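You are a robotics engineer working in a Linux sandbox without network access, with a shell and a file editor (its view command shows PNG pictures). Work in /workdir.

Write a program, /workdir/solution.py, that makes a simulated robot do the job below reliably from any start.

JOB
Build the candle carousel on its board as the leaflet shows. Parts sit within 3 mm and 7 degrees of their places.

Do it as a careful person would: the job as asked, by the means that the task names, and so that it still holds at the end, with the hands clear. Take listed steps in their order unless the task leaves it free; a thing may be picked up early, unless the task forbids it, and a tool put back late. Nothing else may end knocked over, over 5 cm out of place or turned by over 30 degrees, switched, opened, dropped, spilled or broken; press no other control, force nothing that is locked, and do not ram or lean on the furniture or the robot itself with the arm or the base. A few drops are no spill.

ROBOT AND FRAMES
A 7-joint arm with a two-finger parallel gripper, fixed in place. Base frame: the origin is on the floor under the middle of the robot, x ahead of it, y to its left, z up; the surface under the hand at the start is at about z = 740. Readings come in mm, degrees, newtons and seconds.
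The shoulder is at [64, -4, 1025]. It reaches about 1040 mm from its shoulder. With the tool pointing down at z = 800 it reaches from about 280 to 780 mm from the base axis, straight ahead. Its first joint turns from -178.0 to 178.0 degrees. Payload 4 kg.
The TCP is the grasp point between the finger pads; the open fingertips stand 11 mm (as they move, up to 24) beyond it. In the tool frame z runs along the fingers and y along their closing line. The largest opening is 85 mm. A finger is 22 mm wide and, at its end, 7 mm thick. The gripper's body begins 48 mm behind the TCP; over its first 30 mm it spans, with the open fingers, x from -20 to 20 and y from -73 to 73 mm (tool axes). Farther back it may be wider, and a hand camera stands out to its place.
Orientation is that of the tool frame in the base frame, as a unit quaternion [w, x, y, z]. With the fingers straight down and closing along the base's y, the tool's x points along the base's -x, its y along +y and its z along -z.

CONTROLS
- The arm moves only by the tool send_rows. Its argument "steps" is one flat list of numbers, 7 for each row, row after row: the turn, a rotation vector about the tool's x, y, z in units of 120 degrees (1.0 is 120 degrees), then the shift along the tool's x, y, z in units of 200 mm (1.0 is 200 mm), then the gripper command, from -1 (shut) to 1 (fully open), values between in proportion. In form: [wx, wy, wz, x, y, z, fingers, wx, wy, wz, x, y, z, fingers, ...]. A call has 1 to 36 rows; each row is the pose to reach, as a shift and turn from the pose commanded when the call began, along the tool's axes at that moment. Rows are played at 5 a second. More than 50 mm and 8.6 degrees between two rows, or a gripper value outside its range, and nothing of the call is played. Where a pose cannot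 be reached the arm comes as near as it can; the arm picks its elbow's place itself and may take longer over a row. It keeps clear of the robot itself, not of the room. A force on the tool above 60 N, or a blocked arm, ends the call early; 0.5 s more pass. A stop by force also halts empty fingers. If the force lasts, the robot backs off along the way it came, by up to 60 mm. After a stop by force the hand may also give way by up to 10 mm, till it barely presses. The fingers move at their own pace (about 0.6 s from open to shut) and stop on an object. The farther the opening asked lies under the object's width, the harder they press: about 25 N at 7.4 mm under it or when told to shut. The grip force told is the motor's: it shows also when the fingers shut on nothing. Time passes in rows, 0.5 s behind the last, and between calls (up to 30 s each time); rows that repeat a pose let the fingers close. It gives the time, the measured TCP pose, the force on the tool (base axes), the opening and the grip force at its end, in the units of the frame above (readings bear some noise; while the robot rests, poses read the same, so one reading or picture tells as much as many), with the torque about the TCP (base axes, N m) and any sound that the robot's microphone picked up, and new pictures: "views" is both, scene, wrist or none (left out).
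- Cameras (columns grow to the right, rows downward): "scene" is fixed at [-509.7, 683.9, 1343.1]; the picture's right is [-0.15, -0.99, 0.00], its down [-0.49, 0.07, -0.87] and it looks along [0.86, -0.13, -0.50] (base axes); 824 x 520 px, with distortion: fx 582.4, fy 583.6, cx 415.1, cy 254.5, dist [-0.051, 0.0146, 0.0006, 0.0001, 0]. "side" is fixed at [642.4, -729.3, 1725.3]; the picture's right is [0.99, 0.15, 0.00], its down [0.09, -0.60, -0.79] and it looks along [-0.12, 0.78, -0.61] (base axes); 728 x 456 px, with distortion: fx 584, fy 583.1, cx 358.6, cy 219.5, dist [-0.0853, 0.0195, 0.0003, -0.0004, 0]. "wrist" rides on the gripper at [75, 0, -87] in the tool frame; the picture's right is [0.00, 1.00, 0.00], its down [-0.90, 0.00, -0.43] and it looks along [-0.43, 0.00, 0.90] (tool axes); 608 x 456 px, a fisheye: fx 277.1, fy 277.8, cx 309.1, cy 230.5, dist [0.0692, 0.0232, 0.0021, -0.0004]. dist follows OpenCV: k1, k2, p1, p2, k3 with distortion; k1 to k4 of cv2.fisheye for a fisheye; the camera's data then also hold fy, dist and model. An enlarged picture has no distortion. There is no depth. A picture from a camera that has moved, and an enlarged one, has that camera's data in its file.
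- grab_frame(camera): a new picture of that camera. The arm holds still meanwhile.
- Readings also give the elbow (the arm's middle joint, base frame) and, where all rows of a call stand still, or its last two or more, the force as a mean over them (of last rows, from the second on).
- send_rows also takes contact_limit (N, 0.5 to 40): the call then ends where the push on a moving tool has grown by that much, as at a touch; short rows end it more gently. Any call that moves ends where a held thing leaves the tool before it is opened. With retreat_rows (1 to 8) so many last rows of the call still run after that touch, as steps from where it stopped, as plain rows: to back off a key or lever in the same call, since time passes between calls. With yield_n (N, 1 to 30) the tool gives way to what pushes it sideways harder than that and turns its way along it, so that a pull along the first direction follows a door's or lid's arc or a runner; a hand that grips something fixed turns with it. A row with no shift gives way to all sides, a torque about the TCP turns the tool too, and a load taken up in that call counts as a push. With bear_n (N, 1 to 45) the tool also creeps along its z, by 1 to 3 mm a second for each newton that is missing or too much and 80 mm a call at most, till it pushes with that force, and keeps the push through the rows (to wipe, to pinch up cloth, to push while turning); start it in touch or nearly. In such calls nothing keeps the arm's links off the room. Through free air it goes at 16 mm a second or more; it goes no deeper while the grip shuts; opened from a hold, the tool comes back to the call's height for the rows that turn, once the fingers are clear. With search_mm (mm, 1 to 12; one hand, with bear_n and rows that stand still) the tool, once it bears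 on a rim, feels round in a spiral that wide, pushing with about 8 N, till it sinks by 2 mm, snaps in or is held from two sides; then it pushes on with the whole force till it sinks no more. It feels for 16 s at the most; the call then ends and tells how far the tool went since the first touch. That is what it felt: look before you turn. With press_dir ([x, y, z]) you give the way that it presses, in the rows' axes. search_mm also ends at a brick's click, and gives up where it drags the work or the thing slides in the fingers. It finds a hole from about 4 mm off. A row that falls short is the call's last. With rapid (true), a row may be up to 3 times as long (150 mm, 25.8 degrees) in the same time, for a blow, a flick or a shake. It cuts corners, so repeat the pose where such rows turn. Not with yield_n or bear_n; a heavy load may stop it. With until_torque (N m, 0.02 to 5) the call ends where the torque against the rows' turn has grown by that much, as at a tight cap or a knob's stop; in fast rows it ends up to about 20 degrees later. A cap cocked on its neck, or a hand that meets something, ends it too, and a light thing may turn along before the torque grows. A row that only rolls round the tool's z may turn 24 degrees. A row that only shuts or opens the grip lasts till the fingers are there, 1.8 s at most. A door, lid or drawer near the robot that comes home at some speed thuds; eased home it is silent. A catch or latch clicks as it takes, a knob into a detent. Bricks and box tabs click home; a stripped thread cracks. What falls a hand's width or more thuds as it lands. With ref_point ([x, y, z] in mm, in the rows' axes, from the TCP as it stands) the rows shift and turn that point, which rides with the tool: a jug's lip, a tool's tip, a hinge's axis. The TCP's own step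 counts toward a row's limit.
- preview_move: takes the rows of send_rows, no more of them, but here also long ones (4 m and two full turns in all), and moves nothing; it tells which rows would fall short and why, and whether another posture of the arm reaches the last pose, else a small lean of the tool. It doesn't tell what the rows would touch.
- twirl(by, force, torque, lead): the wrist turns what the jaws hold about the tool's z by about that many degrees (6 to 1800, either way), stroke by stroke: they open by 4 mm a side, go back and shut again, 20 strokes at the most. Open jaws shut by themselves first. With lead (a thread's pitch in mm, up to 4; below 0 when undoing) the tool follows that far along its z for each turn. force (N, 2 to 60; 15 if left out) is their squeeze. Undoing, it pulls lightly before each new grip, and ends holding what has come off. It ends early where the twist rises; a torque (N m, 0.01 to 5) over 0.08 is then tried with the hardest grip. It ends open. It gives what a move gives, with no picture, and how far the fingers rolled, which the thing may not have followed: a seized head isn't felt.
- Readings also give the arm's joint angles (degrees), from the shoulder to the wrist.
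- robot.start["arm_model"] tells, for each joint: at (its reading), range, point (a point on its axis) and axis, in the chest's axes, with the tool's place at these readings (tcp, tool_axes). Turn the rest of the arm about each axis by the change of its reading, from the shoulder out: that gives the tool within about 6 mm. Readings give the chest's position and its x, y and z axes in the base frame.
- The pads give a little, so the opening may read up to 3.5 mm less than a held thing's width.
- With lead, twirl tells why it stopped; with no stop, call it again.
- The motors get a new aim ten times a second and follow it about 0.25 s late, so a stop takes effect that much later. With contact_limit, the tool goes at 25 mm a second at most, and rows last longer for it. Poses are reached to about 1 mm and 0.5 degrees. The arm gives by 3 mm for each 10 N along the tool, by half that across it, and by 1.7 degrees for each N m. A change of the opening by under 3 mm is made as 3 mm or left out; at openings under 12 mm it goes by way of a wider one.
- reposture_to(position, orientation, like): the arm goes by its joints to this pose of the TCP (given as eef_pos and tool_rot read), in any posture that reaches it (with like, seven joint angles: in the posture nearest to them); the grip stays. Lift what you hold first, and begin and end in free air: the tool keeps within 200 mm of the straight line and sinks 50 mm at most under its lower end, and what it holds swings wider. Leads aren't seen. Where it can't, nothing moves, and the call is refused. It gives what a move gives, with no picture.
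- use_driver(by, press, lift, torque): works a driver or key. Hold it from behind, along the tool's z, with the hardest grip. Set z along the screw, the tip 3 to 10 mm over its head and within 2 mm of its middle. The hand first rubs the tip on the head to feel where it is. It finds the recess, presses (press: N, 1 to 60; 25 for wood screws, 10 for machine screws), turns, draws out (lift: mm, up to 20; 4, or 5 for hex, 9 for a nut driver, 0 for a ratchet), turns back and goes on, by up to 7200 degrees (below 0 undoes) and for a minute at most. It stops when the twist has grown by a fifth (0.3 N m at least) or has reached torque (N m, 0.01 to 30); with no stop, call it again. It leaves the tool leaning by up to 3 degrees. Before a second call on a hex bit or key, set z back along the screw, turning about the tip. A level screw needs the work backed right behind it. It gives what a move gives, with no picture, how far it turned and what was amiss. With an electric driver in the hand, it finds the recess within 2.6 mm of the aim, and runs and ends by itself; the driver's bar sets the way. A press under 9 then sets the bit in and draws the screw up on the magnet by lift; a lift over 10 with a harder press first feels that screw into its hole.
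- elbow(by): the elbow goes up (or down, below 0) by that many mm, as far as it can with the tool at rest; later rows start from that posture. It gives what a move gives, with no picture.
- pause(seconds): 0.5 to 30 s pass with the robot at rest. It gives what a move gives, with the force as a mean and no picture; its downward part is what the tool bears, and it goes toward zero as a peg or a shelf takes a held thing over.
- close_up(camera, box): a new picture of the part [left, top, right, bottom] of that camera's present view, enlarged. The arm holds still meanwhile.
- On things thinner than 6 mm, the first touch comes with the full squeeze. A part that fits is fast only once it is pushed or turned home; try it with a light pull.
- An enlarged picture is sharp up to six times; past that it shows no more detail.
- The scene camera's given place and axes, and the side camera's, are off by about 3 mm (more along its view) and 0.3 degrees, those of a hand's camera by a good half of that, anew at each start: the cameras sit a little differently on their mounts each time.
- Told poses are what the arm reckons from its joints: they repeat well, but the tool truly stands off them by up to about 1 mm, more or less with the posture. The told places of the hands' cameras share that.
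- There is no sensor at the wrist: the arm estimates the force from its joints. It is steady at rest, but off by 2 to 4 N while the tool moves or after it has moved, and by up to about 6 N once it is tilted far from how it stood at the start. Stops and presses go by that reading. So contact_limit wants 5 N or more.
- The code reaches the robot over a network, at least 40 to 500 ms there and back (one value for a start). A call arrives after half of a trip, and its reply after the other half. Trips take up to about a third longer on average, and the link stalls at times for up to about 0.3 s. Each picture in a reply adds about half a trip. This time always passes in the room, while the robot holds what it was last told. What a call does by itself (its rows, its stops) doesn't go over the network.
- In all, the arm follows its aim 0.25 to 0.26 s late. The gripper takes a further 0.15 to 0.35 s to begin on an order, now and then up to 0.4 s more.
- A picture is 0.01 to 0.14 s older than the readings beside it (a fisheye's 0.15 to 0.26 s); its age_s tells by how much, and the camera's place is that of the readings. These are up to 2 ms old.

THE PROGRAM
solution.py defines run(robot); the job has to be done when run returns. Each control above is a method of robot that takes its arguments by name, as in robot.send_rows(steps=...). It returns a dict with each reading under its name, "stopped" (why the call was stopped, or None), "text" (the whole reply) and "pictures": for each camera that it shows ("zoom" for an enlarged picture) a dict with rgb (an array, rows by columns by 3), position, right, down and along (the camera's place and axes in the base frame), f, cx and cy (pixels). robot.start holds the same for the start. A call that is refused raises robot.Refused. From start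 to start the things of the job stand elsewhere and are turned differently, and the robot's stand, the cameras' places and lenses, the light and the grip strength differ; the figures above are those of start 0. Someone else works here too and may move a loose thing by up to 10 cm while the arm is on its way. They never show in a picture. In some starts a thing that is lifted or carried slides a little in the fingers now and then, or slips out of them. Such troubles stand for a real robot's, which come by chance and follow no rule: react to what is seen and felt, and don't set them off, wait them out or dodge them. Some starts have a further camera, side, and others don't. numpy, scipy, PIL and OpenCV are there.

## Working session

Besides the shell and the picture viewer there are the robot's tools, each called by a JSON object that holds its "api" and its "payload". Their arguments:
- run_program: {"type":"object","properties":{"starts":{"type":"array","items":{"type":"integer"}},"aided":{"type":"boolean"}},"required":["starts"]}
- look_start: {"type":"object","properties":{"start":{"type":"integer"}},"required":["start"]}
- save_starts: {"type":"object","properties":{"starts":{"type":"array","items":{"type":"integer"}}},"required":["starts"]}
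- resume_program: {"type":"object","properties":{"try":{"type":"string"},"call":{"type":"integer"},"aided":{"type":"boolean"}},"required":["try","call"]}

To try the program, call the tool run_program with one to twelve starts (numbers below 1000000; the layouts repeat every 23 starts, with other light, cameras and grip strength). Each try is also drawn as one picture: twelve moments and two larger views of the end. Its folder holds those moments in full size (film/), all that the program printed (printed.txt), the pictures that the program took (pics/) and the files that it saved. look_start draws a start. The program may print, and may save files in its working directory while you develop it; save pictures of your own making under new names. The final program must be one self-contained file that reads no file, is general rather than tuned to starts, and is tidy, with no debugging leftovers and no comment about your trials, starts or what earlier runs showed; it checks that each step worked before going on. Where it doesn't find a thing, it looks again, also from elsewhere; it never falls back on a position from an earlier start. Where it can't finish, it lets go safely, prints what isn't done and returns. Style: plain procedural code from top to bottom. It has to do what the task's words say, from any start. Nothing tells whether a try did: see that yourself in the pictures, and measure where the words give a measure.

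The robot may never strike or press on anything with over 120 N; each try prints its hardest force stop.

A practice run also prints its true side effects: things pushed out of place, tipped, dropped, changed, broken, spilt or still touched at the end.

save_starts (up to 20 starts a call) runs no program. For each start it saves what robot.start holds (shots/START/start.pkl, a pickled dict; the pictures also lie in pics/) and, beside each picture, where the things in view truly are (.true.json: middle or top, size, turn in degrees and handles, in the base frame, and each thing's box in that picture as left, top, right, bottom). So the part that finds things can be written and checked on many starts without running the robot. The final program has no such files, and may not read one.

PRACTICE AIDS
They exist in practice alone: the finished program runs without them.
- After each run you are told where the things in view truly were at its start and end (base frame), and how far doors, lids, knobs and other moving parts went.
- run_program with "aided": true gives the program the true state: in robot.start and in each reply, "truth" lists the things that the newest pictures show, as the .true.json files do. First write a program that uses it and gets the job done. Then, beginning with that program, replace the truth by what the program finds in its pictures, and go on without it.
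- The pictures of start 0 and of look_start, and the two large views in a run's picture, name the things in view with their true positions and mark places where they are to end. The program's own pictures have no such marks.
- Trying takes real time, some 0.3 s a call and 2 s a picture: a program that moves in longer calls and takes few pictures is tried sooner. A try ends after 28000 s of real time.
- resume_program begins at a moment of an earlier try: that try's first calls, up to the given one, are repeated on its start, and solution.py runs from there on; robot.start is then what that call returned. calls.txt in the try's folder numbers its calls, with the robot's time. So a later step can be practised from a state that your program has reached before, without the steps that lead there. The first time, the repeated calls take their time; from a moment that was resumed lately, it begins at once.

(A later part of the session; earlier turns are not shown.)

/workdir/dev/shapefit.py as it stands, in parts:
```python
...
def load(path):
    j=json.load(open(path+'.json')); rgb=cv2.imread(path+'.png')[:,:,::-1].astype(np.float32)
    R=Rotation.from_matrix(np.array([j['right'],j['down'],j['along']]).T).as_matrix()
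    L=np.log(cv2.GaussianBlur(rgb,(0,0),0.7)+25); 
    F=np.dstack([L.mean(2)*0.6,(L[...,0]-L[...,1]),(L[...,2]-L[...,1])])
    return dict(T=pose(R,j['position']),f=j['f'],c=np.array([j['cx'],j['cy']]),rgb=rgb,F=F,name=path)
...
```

{"api": "run_program", "payload": {"starts": [0,1,2,3,4,5,6,7,8,10,11,12], "aided": true}}

```text
start 0: the program ran to its end; ended at 53 s after 24 calls; force stops 0; side effects: none; picture: runs/006_start0/film.png
truly, at the start (base frame, mm): carousel tealight middle [20.0, 592.0, 755.0], turned 35.0 degrees; carousel tealight middle [119.0, 520.0, 761.0], turned -148.0 degrees; carousel tealight middle [178.0, 492.0, 761.0], turned 131.0 degrees; carousel tealight middle [240.0, 417.0, 761.0], turned -67.0 degrees; carousel post middle [622.0, 396.0, 832.0], turned -45.0 degrees; carousel post middle [668.0, 350.0, 832.0], turned -45.0 degrees; carousel turntable middle [556.0, 130.0, 776.0], turned -70.0 degrees; little tree middle [749.0, 109.0, 751.0], turned 78.0 degrees; little tree middle [692.0, 484.0, 752.0], turned 138.0 degrees; little tree middle [675.0, 265.0, 770.0], turned -5.0 degrees; carousel beam middle [498.0, 251.0, 757.0], turned 45.0 degrees; carousel spindle middle [761.0, 321.0, 757.0], turned -158.0 degrees; carousel hub middle [295.0, 526.0, 778.0], turned 110.0 degrees; carousel vane middle [229.0, 740.0, 754.0], turned -18.0 degrees; carousel vane middle [168.0, 624.0, 763.0], turned 152.0 degrees; carousel vane middle [293.0, 680.0, 768.0], turned 45.0 degrees
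truly, at the end (base frame, mm): carousel tealight middle [20.0, 592.0, 755.0], turned 35.0 degrees; carousel tealight middle [119.0, 520.0, 761.0], turned -148.0 degrees; carousel tealight middle [178.0, 492.0, 761.0], turned 131.0 degrees; carousel tealight middle [240.0, 417.0, 761.0], turned -67.0 degrees; carousel post middle [622.0, 396.0, 832.0], turned -45.0 degrees; carousel post middle [668.0, 350.0, 832.0], turned -45.0 degrees; carousel turntable middle [556.0, 130.0, 776.0], turned -70.0 degrees; little tree middle [749.0, 109.0, 751.0], turned 78.0 degrees; little tree middle [692.0, 484.0, 752.0], turned 138.0 degrees; little tree middle [675.0, 265.0, 770.0], turned -5.0 degrees; carousel beam middle [498.0, 251.0, 757.0], turned 45.0 degrees; carousel spindle middle [761.0, 321.0, 757.0], turned -158.0 degrees; carousel hub middle [295.0, 526.0, 778.0], turned 110.0 degrees; carousel vane middle [229.0, 740.0, 754.0], turned -18.0 degrees; carousel vane middle [168.0, 624.0, 763.0], turned 152.0 degrees; carousel vane middle [293.0, 680.0, 768.0], turned 45.0 degrees

start 1: the program ran to its end; ended at 57 s after 24 calls; force stops 0; side effects: none; picture: runs/006_start1/film.png
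truly, at the start (base frame, mm): carousel tealight middle [75.0, 448.0, 761.0], turned 62.0 degrees; carousel tealight middle [153.0, 505.0, 761.0], turned 92.0 degrees; carousel tealight middle [177.0, 291.0, 757.0], turned 8.0 degrees; carousel tealight middle [281.0, 238.0, 761.0], turned 120.0 degrees; carousel post middle [587.0, 290.0, 832.0], turned -45.0 degrees; carousel post middle [633.0, 244.0, 832.0], turned -45.0 degrees; carousel turntable middle [473.0, 32.0, 775.0], turned -118.0 degrees; little tree middle [686.0, 370.0, 752.0], turned 125.0 degrees; little tree middle [640.0, 147.0, 789.0], turned 55.0 degrees; little tree middle [625.0, 88.0, 789.0], turned -149.0 degrees; carousel beam middle [463.0, 145.0, 757.0], turned 45.0 degrees; carousel spindle middle [745.0, 325.0, 752.0], turned 129.0 degrees; carousel hub middle [252.0, 419.0, 778.0], turned -35.0 degrees; carousel vane middle [193.0, 639.0, 768.0], turned 45.0 degrees; carousel vane middle [225.0, 606.0, 768.0], turned 45.0 degrees; carousel vane middle [258.0, 573.0, 768.0], turned 45.0 degrees
truly, at the end (base frame, mm): carousel tealight middle [75.0, 448.0, 761.0], turned 62.0 degrees; carousel tealight middle [153.0, 505.0, 761.0], turned 92.0 degrees; carousel tealight middle [177.0, 291.0, 757.0], turned 8.0 degrees; carousel tealight middle [281.0, 238.0, 761.0], turned 120.0 degrees; carousel post middle [587.0, 290.0, 832.0], turned -45.0 degrees; carousel post middle [633.0, 244.0, 832.0], turned -45.0 degrees; carousel turntable middle [473.0, 32.0, 775.0], turned -118.0 degrees; little tree middle [686.0, 370.0, 752.0], turned 125.0 degrees; little tree middle [640.0, 147.0, 789.0], turned 55.0 degrees; little tree middle [625.0, 88.0, 789.0], turned -149.0 degrees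; carousel beam middle [463.0, 145.0, 757.0], turned 45.0 degrees; carousel spindle middle [745.0, 325.0, 752.0], turned 129.0 degrees; carousel hub middle [252.0, 419.0, 778.0], turned -35.0 degrees; carousel vane middle [193.0, 639.0, 768.0], turned 45.0 degrees; carousel vane middle [225.0, 606.0, 768.0], turned 45.0 degrees; carousel vane middle [258.0, 573.0, 768.0], turned 45.0 degrees

start 2: the program ran to its end; ended at 56 s after 25 calls; force stops 0; side effects: none; picture: runs/006_start2/film.png
truly, at the start (base frame, mm): carousel tealight middle [280.0, 483.0, 756.0], turned 61.0 degrees; carousel tealight middle [635.0, 423.0, 755.0], turned 9.0 degrees; carousel tealight middle [309.0, 274.0, 761.0], turned 105.0 degrees; carousel tealight middle [307.0, 154.0, 761.0], turned -88.0 degrees; carousel post middle [570.0, -60.0, 832.0], turned -90.0 degrees; carousel post middle [570.0, -125.0, 832.0], turned -90.0 degrees; carousel turntable middle [431.0, -248.0, 776.0], turned -89.0 degrees; little tree middle [649.0, -210.0, 777.0], turned 118.0 degrees; little tree middle [338.0, -331.0, 751.0], turned -156.0 degrees; little tree middle [308.0, -197.0, 789.0], turned 86.0 degrees; carousel beam middle [343.0, -78.0, 757.0], turned -170.0 degrees; carousel spindle middle [522.0, -234.0, 769.0], turned 62.0 degrees; carousel hub middle [406.0, 266.0, 778.0], turned -153.0 degrees; carousel vane middle [538.0, 465.0, 768.0], turned 0.0 degrees; carousel vane middle [538.0, 419.0, 768.0], turned 0.0 degrees; carousel vane middle [433.0, 467.0, 755.0], turned 80.0 degrees
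truly, at the end (base frame, mm): carousel tealight middle [280.0, 483.0, 756.0], turned 61.0 degrees; carousel tealight middle [635.0, 423.0, 755.0], turned 9.0 degrees; carousel tealight middle [309.0, 274.0, 761.0], turned 105.0 degrees; carousel tealight middle [307.0, 154.0, 761.0], turned -88.0 degrees; carousel post middle [570.0, -60.0, 832.0], turned -90.0 degrees; carousel post middle [570.0, -125.0, 832.0], turned -90.0 degrees; carousel turntable middle [431.0, -248.0, 776.0], turned -89.0 degrees; little tree middle [649.0, -210.0, 777.0], turned 118.0 degrees; little tree middle [338.0, -331.0, 751.0], turned -156.0 degrees; little tree middle [308.0, -197.0, 789.0], turned 86.0 degrees; carousel beam middle [343.0, -78.0, 757.0], turned -170.0 degrees; carousel spindle middle [522.0, -234.0, 769.0], turned 62.0 degrees; carousel hub middle [406.0, 266.0, 778.0], turned -153.0 degrees; carousel vane middle [538.0, 465.0, 768.0], turned 0.0 degrees; carousel vane middle [538.0, 419.0, 768.0], turned 0.0 degrees; carousel vane middle [433.0, 467.0, 755.0], turned 80.0 degrees

start 3: the program ran to its end; ended at 49 s after 25 calls; force stops 0; side effects: none; picture: runs/006_start3/film.png
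truly, at the start (base frame, mm): carousel tealight middle [357.0, 313.0, 761.0], turned 90.0 degrees; carousel tealight middle [279.0, 317.0, 756.0], turned -36.0 degrees; carousel tealight middle [280.0, 126.0, 757.0], turned 145.0 degrees; carousel tealight middle [279.0, -13.0, 756.0], turned -80.0 degrees; carousel post middle [570.0, -210.0, 832.0], turned -94.0 degrees; carousel post middle [570.0, -275.0, 832.0], turned -90.0 degrees; carousel turntable middle [367.0, -401.0, 776.0], turned 165.0 degrees; little tree middle [522.0, -407.0, 789.0], turned -99.0 degrees; little tree middle [535.0, -303.0, 773.0], turned 68.0 degrees; little tree middle [509.0, -281.0, 769.0], turned -28.0 degrees; carousel beam middle [363.0, -243.0, 757.0], turned 24.0 degrees; carousel spindle middle [585.0, -237.0, 784.0], turned -79.0 degrees; carousel hub middle [425.0, 160.0, 778.0], turned -90.0 degrees; carousel vane middle [538.0, 315.0, 768.0], turned 0.0 degrees; carousel vane middle [538.0, 269.0, 768.0], turned 0.0 degrees; carousel vane middle [430.0, 267.0, 763.0], turned 93.0 degrees
truly, at the end (base frame, mm): carousel tealight middle [357.0, 313.0, 761.0], turned 90.0 degrees; carousel tealight middle [279.0, 317.0, 756.0], turned -36.0 degrees; carousel tealight middle [280.0, 126.0, 757.0], turned 145.0 degrees; carousel tealight middle [279.0, -13.0, 756.0], turned -80.0 degrees; carousel post middle [570.0, -210.0, 832.0], turned -94.0 degrees; carousel post middle [570.0, -275.0, 832.0], turned -90.0 degrees; carousel turntable middle [367.0, -401.0, 776.0], turned 165.0 degrees; little tree middle [522.0, -407.0, 789.0], turned -99.0 degrees; little tree middle [535.0, -303.0, 773.0], turned 68.0 degrees; little tree middle [509.0, -281.0, 769.0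], turned -28.0 degrees; carousel beam middle [363.0, -243.0, 757.0], turned 24.0 degrees; carousel spindle middle [585.0, -237.0, 784.0], turned -79.0 degrees; carousel hub middle [425.0, 160.0, 778.0], turned -90.0 degrees; carousel vane middle [538.0, 315.0, 768.0], turned 0.0 degrees; carousel vane middle [538.0, 269.0, 768.0], turned 0.0 degrees; carousel vane middle [430.0, 267.0, 763.0], turned 93.0 degrees

start 4: the program ran to its end; ended at 53 s after 24 calls; force stops 0; side effects: none; picture: runs/006_start4/film.png
truly, at the start (base frame, mm): carousel tealight middle [136.0, 476.0, 758.0], turned -94.0 degrees; carousel tealight middle [91.0, 537.0, 761.0], turned -47.0 degrees; carousel tealight middle [268.0, 341.0, 757.0], turned -53.0 degrees; carousel tealight middle [338.0, 331.0, 761.0], turned -35.0 degrees; carousel post middle [657.0, 361.0, 832.0], turned -45.0 degrees; carousel post middle [703.0, 315.0, 832.0], turned -45.0 degrees; carousel turntable middle [612.0, 79.0, 776.0], turned 88.0 degrees; little tree middle [775.0, 64.0, 752.0], turned -142.0 degrees; little tree middle [530.0, 139.0, 789.0], turned -44.0 degrees; little tree middle [637.0, 209.0, 789.0], turned 133.0 degrees; carousel beam middle [485.0, 202.0, 757.0], turned -160.0 degrees; carousel spindle middle [809.0, 269.0, 757.0], turned -168.0 degrees; carousel hub middle [330.0, 483.0, 778.0], turned 77.0 degrees; carousel vane middle [216.0, 569.0, 763.0], turned -107.0 degrees; carousel vane middle [296.0, 677.0, 768.0], turned 45.0 degrees; carousel vane middle [328.0, 644.0, 768.0], turned 45.0 degrees
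truly, at the end (base frame, mm): carousel tealight middle [136.0, 476.0, 758.0], turned -94.0 degrees; carousel tealight middle [91.0, 537.0, 761.0], turned -47.0 degrees; carousel tealight middle [268.0, 341.0, 757.0], turned -53.0 degrees; carousel tealight middle [338.0, 331.0, 761.0], turned -35.0 degrees; carousel post middle [657.0, 361.0, 832.0], turned -45.0 degrees; carousel post middle [703.0, 315.0, 832.0], turned -45.0 degrees; carousel turntable middle [612.0, 79.0, 776.0], turned 88.0 degrees; little tree middle [775.0, 64.0, 752.0], turned -142.0 degrees; little tree middle [530.0, 139.0, 789.0], turned -44.0 degrees; little tree middle [637.0, 209.0, 789.0], turned 133.0 degrees; carousel beam middle [485.0, 202.0, 757.0], turned -160.0 degrees; carousel spindle middle [809.0, 269.0, 757.0], turned -168.0 degrees; carousel hub middle [330.0, 483.0, 778.0], turned 77.0 degrees; carousel vane middle [216.0, 569.0, 763.0], turned -107.0 degrees; carousel vane middle [296.0, 677.0, 768.0], turned 45.0 degrees; carousel vane middle [328.0, 644.0, 768.0], turned 45.0 degrees

start 5: the program ran to its end; ended at 48 s after 25 calls; force stops 0; side effects: none; picture: runs/006_start5/film.png
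truly, at the start (base frame, mm): carousel tealight middle [385.0, 264.0, 761.0], turned -62.0 degrees; carousel tealight middle [277.0, 326.0, 755.0], turned -117.0 degrees; carousel tealight middle [319.0, -15.0, 761.0], turned -33.0 degrees; carousel tealight middle [352.0, 169.0, 761.0], turned -145.0 degrees; carousel post middle [570.0, -210.0, 832.0], turned -90.0 degrees; carousel post middle [570.0, -275.0, 832.0], turned -90.0 degrees; carousel turntable middle [354.0, -309.0, 776.0], turned 138.0 degrees; little tree middle [515.0, -367.0, 789.0], turned 155.0 degrees; little tree middle [613.0, -207.0, 789.0], turned 16.0 degrees; little tree middle [434.0, -312.0, 768.0], turned 111.0 degrees; carousel beam middle [380.0, -225.0, 757.0], turned 0.0 degrees; carousel spindle middle [461.0, -411.0, 764.0], turned 94.0 degrees; carousel hub middle [429.0, 187.0, 778.0], turned -169.0 degrees; carousel vane middle [538.0, 315.0, 768.0], turned 0.0 degrees; carousel vane middle [538.0, 269.0, 768.0], turned 0.0 degrees; carousel vane middle [538.0, 223.0, 768.0], turned 0.0 degrees
truly, at the end (base frame, mm): carousel tealight middle [385.0, 264.0, 761.0], turned -62.0 degrees; carousel tealight middle [277.0, 326.0, 755.0], turned -117.0 degrees; carousel tealight middle [319.0, -15.0, 761.0], turned -33.0 degrees; carousel tealight middle [352.0, 169.0, 761.0], turned -145.0 degrees; carousel post middle [570.0, -210.0, 832.0], turned -90.0 degrees; carousel post middle [570.0, -275.0, 832.0], turned -90.0 degrees; carousel turntable middle [354.0, -309.0, 776.0], turned 138.0 degrees; little tree middle [515.0, -367.0, 789.0], turned 155.0 degrees; little tree middle [613.0, -207.0, 789.0], turned 16.0 degrees; little tree middle [434.0, -312.0, 768.0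], turned 111.0 degrees; carousel beam middle [380.0, -225.0, 757.0], turned 0.0 degrees; carousel spindle middle [461.0, -411.0, 764.0], turned 94.0 degrees; carousel hub middle [429.0, 187.0, 778.0], turned -169.0 degrees; carousel vane middle [538.0, 315.0, 768.0], turned 0.0 degrees; carousel vane middle [538.0, 269.0, 768.0], turned 0.0 degrees; carousel vane middle [538.0, 223.0, 768.0], turned 0.0 degrees

start 6: the program ran to its end; ended at 49 s after 24 calls; force stops 0; side effects: none; picture: runs/006_start6/film.png
truly, at the start (base frame, mm): carousel tealight middle [57.0, 571.0, 761.0], turned 4.0 degrees; carousel tealight middle [-28.0, 490.0, 755.0], turned -172.0 degrees; carousel tealight middle [159.0, 335.0, 761.0], turned 64.0 degrees; carousel tealight middle [235.0, 276.0, 761.0], turned 43.0 degrees; carousel post middle [551.0, 325.0, 832.0], turned -45.0 degrees; carousel post middle [597.0, 280.0, 832.0], turned -45.0 degrees; carousel turntable middle [462.0, 31.0, 775.0], turned -102.0 degrees; little tree middle [575.0, 388.0, 777.0], turned -72.0 degrees; little tree middle [630.0, 0.0, 751.0], turned -131.0 degrees; little tree middle [657.0, 152.0, 789.0], turned 15.0 degrees; carousel beam middle [428.0, 180.0, 757.0], turned 45.0 degrees; carousel spindle middle [499.0, 286.0, 769.0], turned -171.0 degrees; carousel hub middle [197.0, 477.0, 778.0], turned 67.0 degrees; carousel vane middle [157.0, 674.0, 768.0], turned 45.0 degrees; carousel vane middle [190.0, 641.0, 768.0], turned 45.0 degrees; carousel vane middle [86.0, 485.0, 763.0], turned -127.0 degrees
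truly, at the end (base frame, mm): carousel tealight middle [57.0, 571.0, 761.0], turned 4.0 degrees; carousel tealight middle [-28.0, 490.0, 755.0], turned -172.0 degrees; carousel tealight middle [159.0, 335.0, 761.0], turned 64.0 degrees; carousel tealight middle [235.0, 276.0, 761.0], turned 43.0 degrees; carousel post middle [551.0, 325.0, 832.0], turned -45.0 degrees; carousel post middle [597.0, 280.0, 832.0], turned -45.0 degrees; carousel turntable middle [462.0, 31.0, 775.0], turned -102.0 degrees; little tree middle [575.0, 388.0, 777.0], turned -72.0 degrees; little tree middle [630.0, 0.0, 751.0], turned -131.0 degrees; little tree middle [657.0, 152.0, 789.0], turned 15.0 degrees; carousel beam middle [428.0, 180.0, 757.0], turned 45.0 degrees; carousel spindle middle [499.0, 286.0, 769.0], turned -171.0 degrees; carousel hub middle [197.0, 477.0, 778.0], turned 67.0 degrees; carousel vane middle [157.0, 674.0, 768.0], turned 45.0 degrees; carousel vane middle [190.0, 641.0, 768.0], turned 45.0 degrees; carousel vane middle [86.0, 485.0, 763.0], turned -127.0 degrees

start 7: the program ran to its end; ended at 49 s after 24 calls; force stops 0; side effects: none; picture: runs/006_start7/film.png
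truly, at the start (base frame, mm): carousel tealight middle [147.0, 522.0, 761.0], turned -146.0 degrees; carousel tealight middle [217.0, 477.0, 761.0], turned 172.0 degrees; carousel tealight middle [341.0, 401.0, 761.0], turned 48.0 degrees; carousel tealight middle [268.0, 267.0, 756.0], turned -137.0 degrees; carousel post middle [657.0, 290.0, 832.0], turned -45.0 degrees; carousel post middle [703.0, 244.0, 832.0], turned -45.0 degrees; carousel turntable middle [642.0, 17.0, 776.0], turned 105.0 degrees; little tree middle [844.0, 273.0, 752.0], turned -61.0 degrees; little tree middle [800.0, 169.0, 789.0], turned 55.0 degrees; little tree middle [542.0, 207.0, 789.0], turned 47.0 degrees; carousel beam middle [534.0, 145.0, 757.0], turned 45.0 degrees; carousel spindle middle [589.0, 267.0, 769.0], turned -169.0 degrees; carousel hub middle [250.0, 392.0, 778.0], turned 146.0 degrees; carousel vane middle [263.0, 639.0, 768.0], turned 45.0 degrees; carousel vane middle [296.0, 606.0, 768.0], turned 45.0 degrees; carousel vane middle [328.0, 574.0, 768.0], turned 45.0 degrees
truly, at the end (base frame, mm): carousel tealight middle [147.0, 522.0, 761.0], turned -146.0 degrees; carousel tealight middle [217.0, 477.0, 761.0], turned 172.0 degrees; carousel tealight middle [341.0, 401.0, 761.0], turned 48.0 degrees; carousel tealight middle [268.0, 267.0, 756.0], turned -137.0 degrees; carousel post middle [657.0, 290.0, 832.0], turned -45.0 degrees; carousel post middle [703.0, 244.0, 832.0], turned -45.0 degrees; carousel turntable middle [642.0, 17.0, 776.0], turned 105.0 degrees; little tree middle [844.0, 273.0, 752.0], turned -61.0 degrees; little tree middle [800.0, 169.0, 789.0], turned 55.0 degrees; little tree middle [542.0, 207.0, 789.0], turned 47.0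 degrees; carousel beam middle [534.0, 145.0, 757.0], turned 45.0 degrees; carousel spindle middle [589.0, 267.0, 769.0], turned -169.0 degrees; carousel hub middle [250.0, 392.0, 778.0], turned 146.0 degrees; carousel vane middle [263.0, 639.0, 768.0], turned 45.0 degrees; carousel vane middle [296.0, 606.0, 768.0], turned 45.0 degrees; carousel vane middle [328.0, 574.0, 768.0], turned 45.0 degrees

start 8: the program ran to its end; ended at 60 s after 24 calls; force stops 0; side effects: none; picture: runs/006_start8/film.png
truly, at the start (base frame, mm): carousel tealight middle [153.0, 582.0, 761.0], turned 165.0 degrees; carousel tealight middle [69.0, 587.0, 761.0], turned 140.0 degrees; carousel tealight middle [114.0, 421.0, 756.0], turned -30.0 degrees; carousel tealight middle [214.0, 352.0, 761.0], turned -53.0 degrees; carousel post middle [587.0, 361.0, 832.0], turned -45.0 degrees; carousel post middle [633.0, 315.0, 832.0], turned -45.0 degrees; carousel turntable middle [589.0, 112.0, 776.0], turned 103.0 degrees; little tree middle [657.0, 389.0, 777.0], turned 71.0 degrees; little tree middle [515.0, 255.0, 789.0], turned -98.0 degrees; little tree middle [598.0, 294.0, 789.0], turned -31.0 degrees; carousel beam middle [393.0, 201.0, 757.0], turned -37.0 degrees; carousel spindle middle [738.0, 357.0, 757.0], turned 90.0 degrees; carousel hub middle [256.0, 470.0, 778.0], turned -133.0 degrees; carousel vane middle [-9.0, 539.0, 746.0], turned -76.0 degrees; carousel vane middle [225.0, 677.0, 768.0], turned 45.0 degrees; carousel vane middle [258.0, 644.0, 768.0], turned 45.0 degrees
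truly, at the end (base frame, mm): carousel tealight middle [153.0, 582.0, 761.0], turned 165.0 degrees; carousel tealight middle [69.0, 587.0, 761.0], turned 140.0 degrees; carousel tealight middle [114.0, 421.0, 756.0], turned -30.0 degrees; carousel tealight middle [214.0, 352.0, 761.0], turned -53.0 degrees; carousel post middle [587.0, 361.0, 832.0], turned -45.0 degrees; carousel post middle [633.0, 315.0, 832.0], turned -45.0 degrees; carousel turntable middle [589.0, 112.0, 776.0], turned 103.0 degrees; little tree middle [657.0, 389.0, 777.0], turned 71.0 degrees; little tree middle [515.0, 255.0, 789.0], turned -98.0 degrees; little tree middle [598.0, 294.0, 789.0], turned -31.0 degrees; carousel beam middle [393.0, 201.0, 757.0], turned -37.0 degrees; carousel spindle middle [738.0, 357.0, 757.0], turned 90.0 degrees; carousel hub middle [256.0, 470.0, 778.0], turned -133.0 degrees; carousel vane middle [-9.0, 539.0, 746.0], turned -76.0 degrees; carousel vane middle [225.0, 677.0, 768.0], turned 45.0 degrees; carousel vane middle [258.0, 644.0, 768.0], turned 45.0 degrees

start 10: the program ran to its end; ended at 46 s after 24 calls; force stops 0; side effects: none; picture: runs/006_start10/film.png
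truly, at the start (base frame, mm): carousel tealight middle [149.0, 384.0, 755.0], turned -141.0 degrees; carousel tealight middle [202.0, 559.0, 761.0], turned 100.0 degrees; carousel tealight middle [242.0, 335.0, 761.0], turned -87.0 degrees; carousel tealight middle [313.0, 267.0, 761.0], turned 9.0 degrees; carousel post middle [658.0, 290.0, 832.0], turned -45.0 degrees; carousel post middle [704.0, 244.0, 832.0], turned -45.0 degrees; carousel turntable middle [695.0, 44.0, 776.0], turned -146.0 degrees; little tree middle [721.0, 327.0, 777.0], turned -30.0 degrees; little tree middle [585.0, 36.0, 789.0], turned -26.0 degrees; little tree middle [608.0, 279.0, 789.0], turned -60.0 degrees; carousel beam middle [525.0, 120.0, 757.0], turned -172.0 degrees; carousel spindle middle [796.0, 196.0, 757.0], turned 174.0 degrees; carousel hub middle [293.0, 449.0, 778.0], turned -45.0 degrees; carousel vane middle [118.0, 460.0, 754.0], turned -137.0 degrees; carousel vane middle [296.0, 606.0, 768.0], turned 45.0 degrees; carousel vane middle [329.0, 573.0, 768.0], turned 45.0 degrees
truly, at the end (base frame, mm): carousel tealight middle [149.0, 384.0, 755.0], turned -141.0 degrees; carousel tealight middle [202.0, 559.0, 761.0], turned 100.0 degrees; carousel tealight middle [242.0, 335.0, 761.0], turned -87.0 degrees; carousel tealight middle [313.0, 267.0, 761.0], turned 9.0 degrees; carousel post middle [658.0, 290.0, 832.0], turned -45.0 degrees; carousel post middle [704.0, 244.0, 832.0], turned -45.0 degrees; carousel turntable middle [695.0, 44.0, 776.0], turned -146.0 degrees; little tree middle [721.0, 327.0, 777.0], turned -30.0 degrees; little tree middle [585.0, 36.0, 789.0], turned -26.0 degrees; little tree middle [608.0, 279.0, 789.0], turned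 -60.0 degrees; carousel beam middle [525.0, 120.0, 757.0], turned -172.0 degrees; carousel spindle middle [796.0, 196.0, 757.0], turned 174.0 degrees; carousel hub middle [293.0, 449.0, 778.0], turned -45.0 degrees; carousel vane middle [118.0, 460.0, 754.0], turned -137.0 degrees; carousel vane middle [296.0, 606.0, 768.0], turned 45.0 degrees; carousel vane middle [329.0, 573.0, 768.0], turned 45.0 degrees

start 11: the program ran to its end; ended at 50 s after 24 calls; force stops 0; side effects: none; picture: runs/006_start11/film.png
truly, at the start (base frame, mm): carousel tealight middle [65.0, 601.0, 761.0], turned 123.0 degrees; carousel tealight middle [138.0, 537.0, 761.0], turned 157.0 degrees; carousel tealight middle [281.0, 352.0, 761.0], turned -49.0 degrees; carousel tealight middle [199.0, 470.0, 761.0], turned -156.0 degrees; carousel post middle [622.0, 396.0, 832.0], turned -45.0 degrees; carousel post middle [668.0, 350.0, 832.0], turned -45.0 degrees; carousel turntable middle [549.0, 105.0, 776.0], turned 23.0 degrees; little tree middle [678.0, 299.0, 789.0], turned 139.0 degrees; little tree middle [721.0, 487.0, 751.0], turned 166.0 degrees; little tree middle [740.0, 375.0, 777.0], turned -73.0 degrees; carousel beam middle [465.0, 256.0, 757.0], turned -150.0 degrees; carousel spindle middle [604.0, 223.0, 764.0], turned -151.0 degrees; carousel hub middle [258.0, 555.0, 778.0], turned -45.0 degrees; carousel vane middle [254.0, 773.0, 762.0], turned 83.0 degrees; carousel vane middle [143.0, 663.0, 755.0], turned 146.0 degrees; carousel vane middle [293.0, 680.0, 768.0], turned 45.0 degrees
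truly, at the end (base frame, mm): carousel tealight middle [65.0, 601.0, 761.0], turned 123.0 degrees; carousel tealight middle [138.0, 537.0, 761.0], turned 157.0 degrees; carousel tealight middle [281.0, 352.0, 761.0], turned -49.0 degrees; carousel tealight middle [199.0, 470.0, 761.0], turned -156.0 degrees; carousel post middle [622.0, 396.0, 832.0], turned -45.0 degrees; carousel post middle [668.0, 350.0, 832.0], turned -45.0 degrees; carousel turntable middle [549.0, 105.0, 776.0], turned 23.0 degrees; little tree middle [678.0, 299.0, 789.0], turned 139.0 degrees; little tree middle [721.0, 487.0, 751.0], turned 166.0 degrees; little tree middle [740.0, 375.0, 777.0], turned -73.0 degrees; carousel beam middle [465.0, 256.0, 757.0], turned -150.0 degrees; carousel spindle middle [604.0, 223.0, 764.0], turned -151.0 degrees; carousel hub middle [258.0, 555.0, 778.0], turned -45.0 degrees; carousel vane middle [254.0, 773.0, 762.0], turned 83.0 degrees; carousel vane middle [143.0, 663.0, 755.0], turned 146.0 degrees; carousel vane middle [293.0, 680.0, 768.0], turned 45.0 degrees

start 12: the program ran to its end; ended at 51 s after 24 calls; force stops 0; side effects: none; picture: runs/006_start12/film.png
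truly, at the start (base frame, mm): carousel tealight middle [150.0, 472.0, 761.0], turned -69.0 degrees; carousel tealight middle [203.0, 504.0, 761.0], turned 39.0 degrees; carousel tealight middle [187.0, 340.0, 761.0], turned -41.0 degrees; carousel tealight middle [220.0, 248.0, 757.0], turned -44.0 degrees; carousel post middle [622.0, 255.0, 832.0], turned -45.0 degrees; carousel post middle [668.0, 209.0, 832.0], turned -45.0 degrees; carousel turntable middle [624.0, -4.0, 776.0], turned 85.0 degrees; little tree middle [800.0, 170.0, 777.0], turned 72.0 degrees; little tree middle [737.0, 133.0, 789.0], turned -148.0 degrees; little tree middle [677.0, 311.0, 777.0], turned -175.0 degrees; carousel beam middle [461.0, 54.0, 757.0], turned -84.0 degrees; carousel spindle middle [726.0, 282.0, 752.0], turned 21.0 degrees; carousel hub middle [243.0, 440.0, 778.0], turned 24.0 degrees; carousel vane middle [276.0, 654.0, 753.0], turned 65.0 degrees; carousel vane middle [78.0, 390.0, 750.0], turned -46.0 degrees; carousel vane middle [293.0, 538.0, 768.0], turned 45.0 degrees
truly, at the end (base frame, mm): carousel tealight middle [150.0, 472.0, 761.0], turned -69.0 degrees; carousel tealight middle [203.0, 504.0, 761.0], turned 39.0 degrees; carousel tealight middle [187.0, 340.0, 761.0], turned -41.0 degrees; carousel tealight middle [220.0, 248.0, 757.0], turned -44.0 degrees; carousel post middle [622.0, 255.0, 832.0], turned -45.0 degrees; carousel post middle [668.0, 209.0, 832.0], turned -45.0 degrees; carousel turntable middle [624.0, -4.0, 776.0], turned 85.0 degrees; little tree middle [800.0, 170.0, 777.0], turned 72.0 degrees; little tree middle [737.0, 133.0, 789.0], turned -148.0 degrees; little tree middle [677.0, 311.0, 777.0], turned -175.0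 degrees; carousel beam middle [461.0, 54.0, 757.0], turned -84.0 degrees; carousel spindle middle [726.0, 282.0, 752.0], turned 21.0 degrees; carousel hub middle [243.0, 440.0, 778.0], turned 24.0 degrees; carousel vane middle [276.0, 654.0, 753.0], turned 65.0 degrees; carousel vane middle [78.0, 390.0, 750.0], turned -46.0 degrees; carousel vane middle [293.0, 538.0, 768.0], turned 45.0 degrees
```

```bash
cd /workdir; ls -d runs/006*; cut -c1-220 runs/006_start0/log.txt | head -44; grep -c unreach runs/006*/log.txt | tr '\n' ' '
```

```text
runs/006_start0
runs/006_start1
runs/006_start10
runs/006_start11
runs/006_start12
runs/006_start2
runs/006_start3
runs/006_start4
runs/006_start5
runs/006_start6
runs/006_start7
runs/006_start8
reading 0.0 [ 324.2  325.4 1015.6] [0.0, 0.0, 0.0] 85.2 0.1 [49.2, 17.0, -2.0, 92.1, 0.6, 71.1, 128.7] None []
{'shoulder': array([ 6.0100e+01, -1.0000e-01,  1.0249e+03]), 'side': np.float64(1.1810899175870868), 'upper': np.float64(420.71303544222314), 'fore': np.float64(314.33879357876344), 'hand': np.float64(309.5000155199814)}
 7.65876436e-02 7.10945701e+01 1.29252404e+02] [[ 4.44089210e-16 -2.13370988e-16 -2.81291171e-17  5.68434189e-14]
 [-3.00540842e-16 -4.44089210e-16 -8.54351312e-17 -5.68434189e-14]
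 [ 4.32003744e-17 -5.11743425e-17  1.11022302e-16  3.41060513e-13]
 [ 0.00000000e+00  0.00000000e+00  0.00000000e+00  0.00000000e+00]]
reading 2.5 [ 324.4  325.3 1015.7] [0.0, 0.2, 0.2] 0.0 19.8 [49.2, 16.9, -2.0, 92.0, 0.6, 71.1, 128.7] None []
   aim error [ 0.2 -0.1  0.1] 0.16 5 {}
reading 5.0 [ 324.4  325.3 1015.7] [0.0, 0.2, 0.4] 45.6 0.1 [49.2, 16.9, -2.0, 92.0, 0.6, 71.1, 128.7] None []
   aim error [ 0.2 -0.1  0.1] 0.16 4 {}
reading 7.3 [ 324.4  325.3 1015.7] [-0.1, 0.2, 0.4] 85.2 0.2 [49.2, 16.9, -2.0, 92.0, 0.6, 71.1, 128.7] None []
   aim error [ 0.2 -0.1  0.1] 0.16 3 {}
reading 12.3 [330.9 333.1 975.1] [-0.3, -0.1, -0.2] 85.2 0.0 [65.9, 20.6, 21.0, 95.7, -8.0, 65.2, 8.2] None []
   aim error [ 0.8 -0.4  0.1] 0.12 21 {'views': 'wrist'}
reading 14.8 [209.5 392.4 975. ] [1.6, 0.6, -1.0] 85.2 0.1 [79.9, 19.1, 14.7, 97.3, -5.3, 64.3, 5.4] None []
   aim error [0.2 0.  0. ] 0.19 8 {'views': 'wrist'}
reading 17.2 [108.8 508.2 975.4] [0.0, 0.2, -0.1] 85.2 0.1 [90.1, 30.5, 9.4, 78.8, -4.9, 71.2, 4.0] None []
   aim error [0.2 0.2 0.4] 0.17 8 {'views': 'wrist'}
reading 19.7 [231.1 616.  975. ] [0.3, 0.5, -0.9] 85.2 0.1 [77.8, 50.4, 10.7, 41.2, -8.3, 88.8, 3.7] None []
   aim error [ 1.  -0.4  0. ] 0.15 8 {'views': 'wrist'}
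reading 22.3 [352.7 482.9 975.4] [-0.2, 1.7, -0.1] 85.2 0.1 [66.4, 38.3, 15.4, 65.4, -9.7, 77.7, 6.9] None []
   aim error [ 0.1 -0.3  0.4] 0.32 9 {'views': 'wrist'}
reading 25.2 [558.1 374.1 974.5] [-0.5, 1.5, -1.3] 85.2 0.0 [44.3, 47.9, 20.4, 47.6, -15.1, 86.6, 7.7] None []
   aim error [ 0.2 -0.8 -0.5] 0.16 10 {'views': 'wrist'}
reading 27.9 [695.5 218.  974.4] [0.9, 2.7, -1.6] 85.2 0.0 [22.7, 59.2, 21.2, 23.4, -18.5, 98.9, 4.8] None []
   aim error [ 0.1 -0.8 -0.6] 0.34 9 {'views': 'wrist'}
reading 30.6 [543.5  81.5 974.5] [0.7, 1.1, -0.6] 85.2 0.0 [26.0, 29.0, 26.3, 83.8, -13.1, 70.3, 11.3] None []
   aim error [-0.3 -0.7 -0.5] 0.17 9 {'views': 'wrist'}
reading 33.3 [397.5 198.3 974.4] [1.0, 0.5, -0.6] 85.2 0.1 [44.1, 15.7, 17.9, 102.5, -5.6, 62.7, 5.8] None []
   aim error [-0.   0.1 -0.6] 0.33 9 {'views': 'wrist'}
reading 36.4 [410.3 422.2 930.1] [0.8, 0.0, -0.8] 85.2 0.1 [56.8, 37.9, 12.2, 74.5, -8.2, 68.6, 6.0] None []
   aim error [ 0.1 -0.4  0.1] 0.38 11 {}
reading 41.0 [363.9 480.9 924.8] [-0.6, 0.7, -0.9] 85.2 0.1 [87.2, 49.0, 42.5, 66.4, -11.3, 75.5, -92.4] None []
   aim error [ 0.4  0.1 -0.1] 0.22 17 {}
reading 46.4 [455.5 398.5 916.9] [0.2, 2.0, -1.9] 85.2 0.2 [32.5, 45.5, -10.6, 65.0, -6.6, 76.2, 75.7] None []
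   aim error [ 0.4 -0.2  0.1] 0.28 21 {}
reading 48.7 [476.4 387.6 924.5] [2.0, 1.3, -1.5] 85.2 0.0 [23.2, 46.5, -19.8, 65.0, -5.6, 74.7, 104.1] None []
   aim error [ 0.4  0.1 -0.4] 0.19 8 {}
reading 52.4 [434.2 439.4 930.3] [0.9, 0.3, -0.8] 85.2 0.0 [37.2, 44.2, -25.0, 66.2, 17.5, 73.2, 139.4] None []
   aim error [0.3 0.  0.3] 0.33 13 {}
runs/006_start0/log.txt:0 runs/006_start1/log.txt:0 runs/006_start10/log.txt:0 runs/006_start11/log.txt:0 runs/006_start12/log.txt:0 runs/006_start2/log.txt:0 runs/006_start3/log.txt:0 runs/006_start4/log.txt:0 runs/006_start5/log.txt:0 runs/006_start6/log.txt:0 runs/006_start7/log.txt:0 runs/006_start8/log.txt:0 
```

```bash
cd /workdir
cat > dev/ds.py <<'E'
import pickle,cv2,numpy as np
STARTS=[0,1,2,3,4,5,6,7,8,10,11,12]
def dataset(s):
    D=pickle.load(open(f'/workdir/runs/006_start{s}/data.pkl','rb'))
    for p in D['pics']: p['rgb']=cv2.imdecode(p['jpg'],1)
    return D
E
python3 - <<'E'
exec(open('/workdir/dev/ds.py').read())
rows=[]
for s in (0,4):
    D=dataset(s); ims=[p['rgb'] for p in D['pics'] if p['tag'] in('open','shut','half')]
    rows.append(np.hstack([cv2.resize(i,(500,500)) for i in ims]))
cv2.imwrite('v/a.png',np.vstack(rows)[:,:,::-1])
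ims=[]
for s in STARTS:
    D=dataset(s); sv=[p['rgb'] for p in D['pics'] if p['tag']=='survey']; ims.append(sv[(7,2,8)[len(ims)%3]][:330,64:544])
cv2.imwrite('v/b.png',np.vstack([np.hstack(ims[i:i+4]) for i in (0,4,8)])[:,:,::-1])
E
```

```text
(no output)
```

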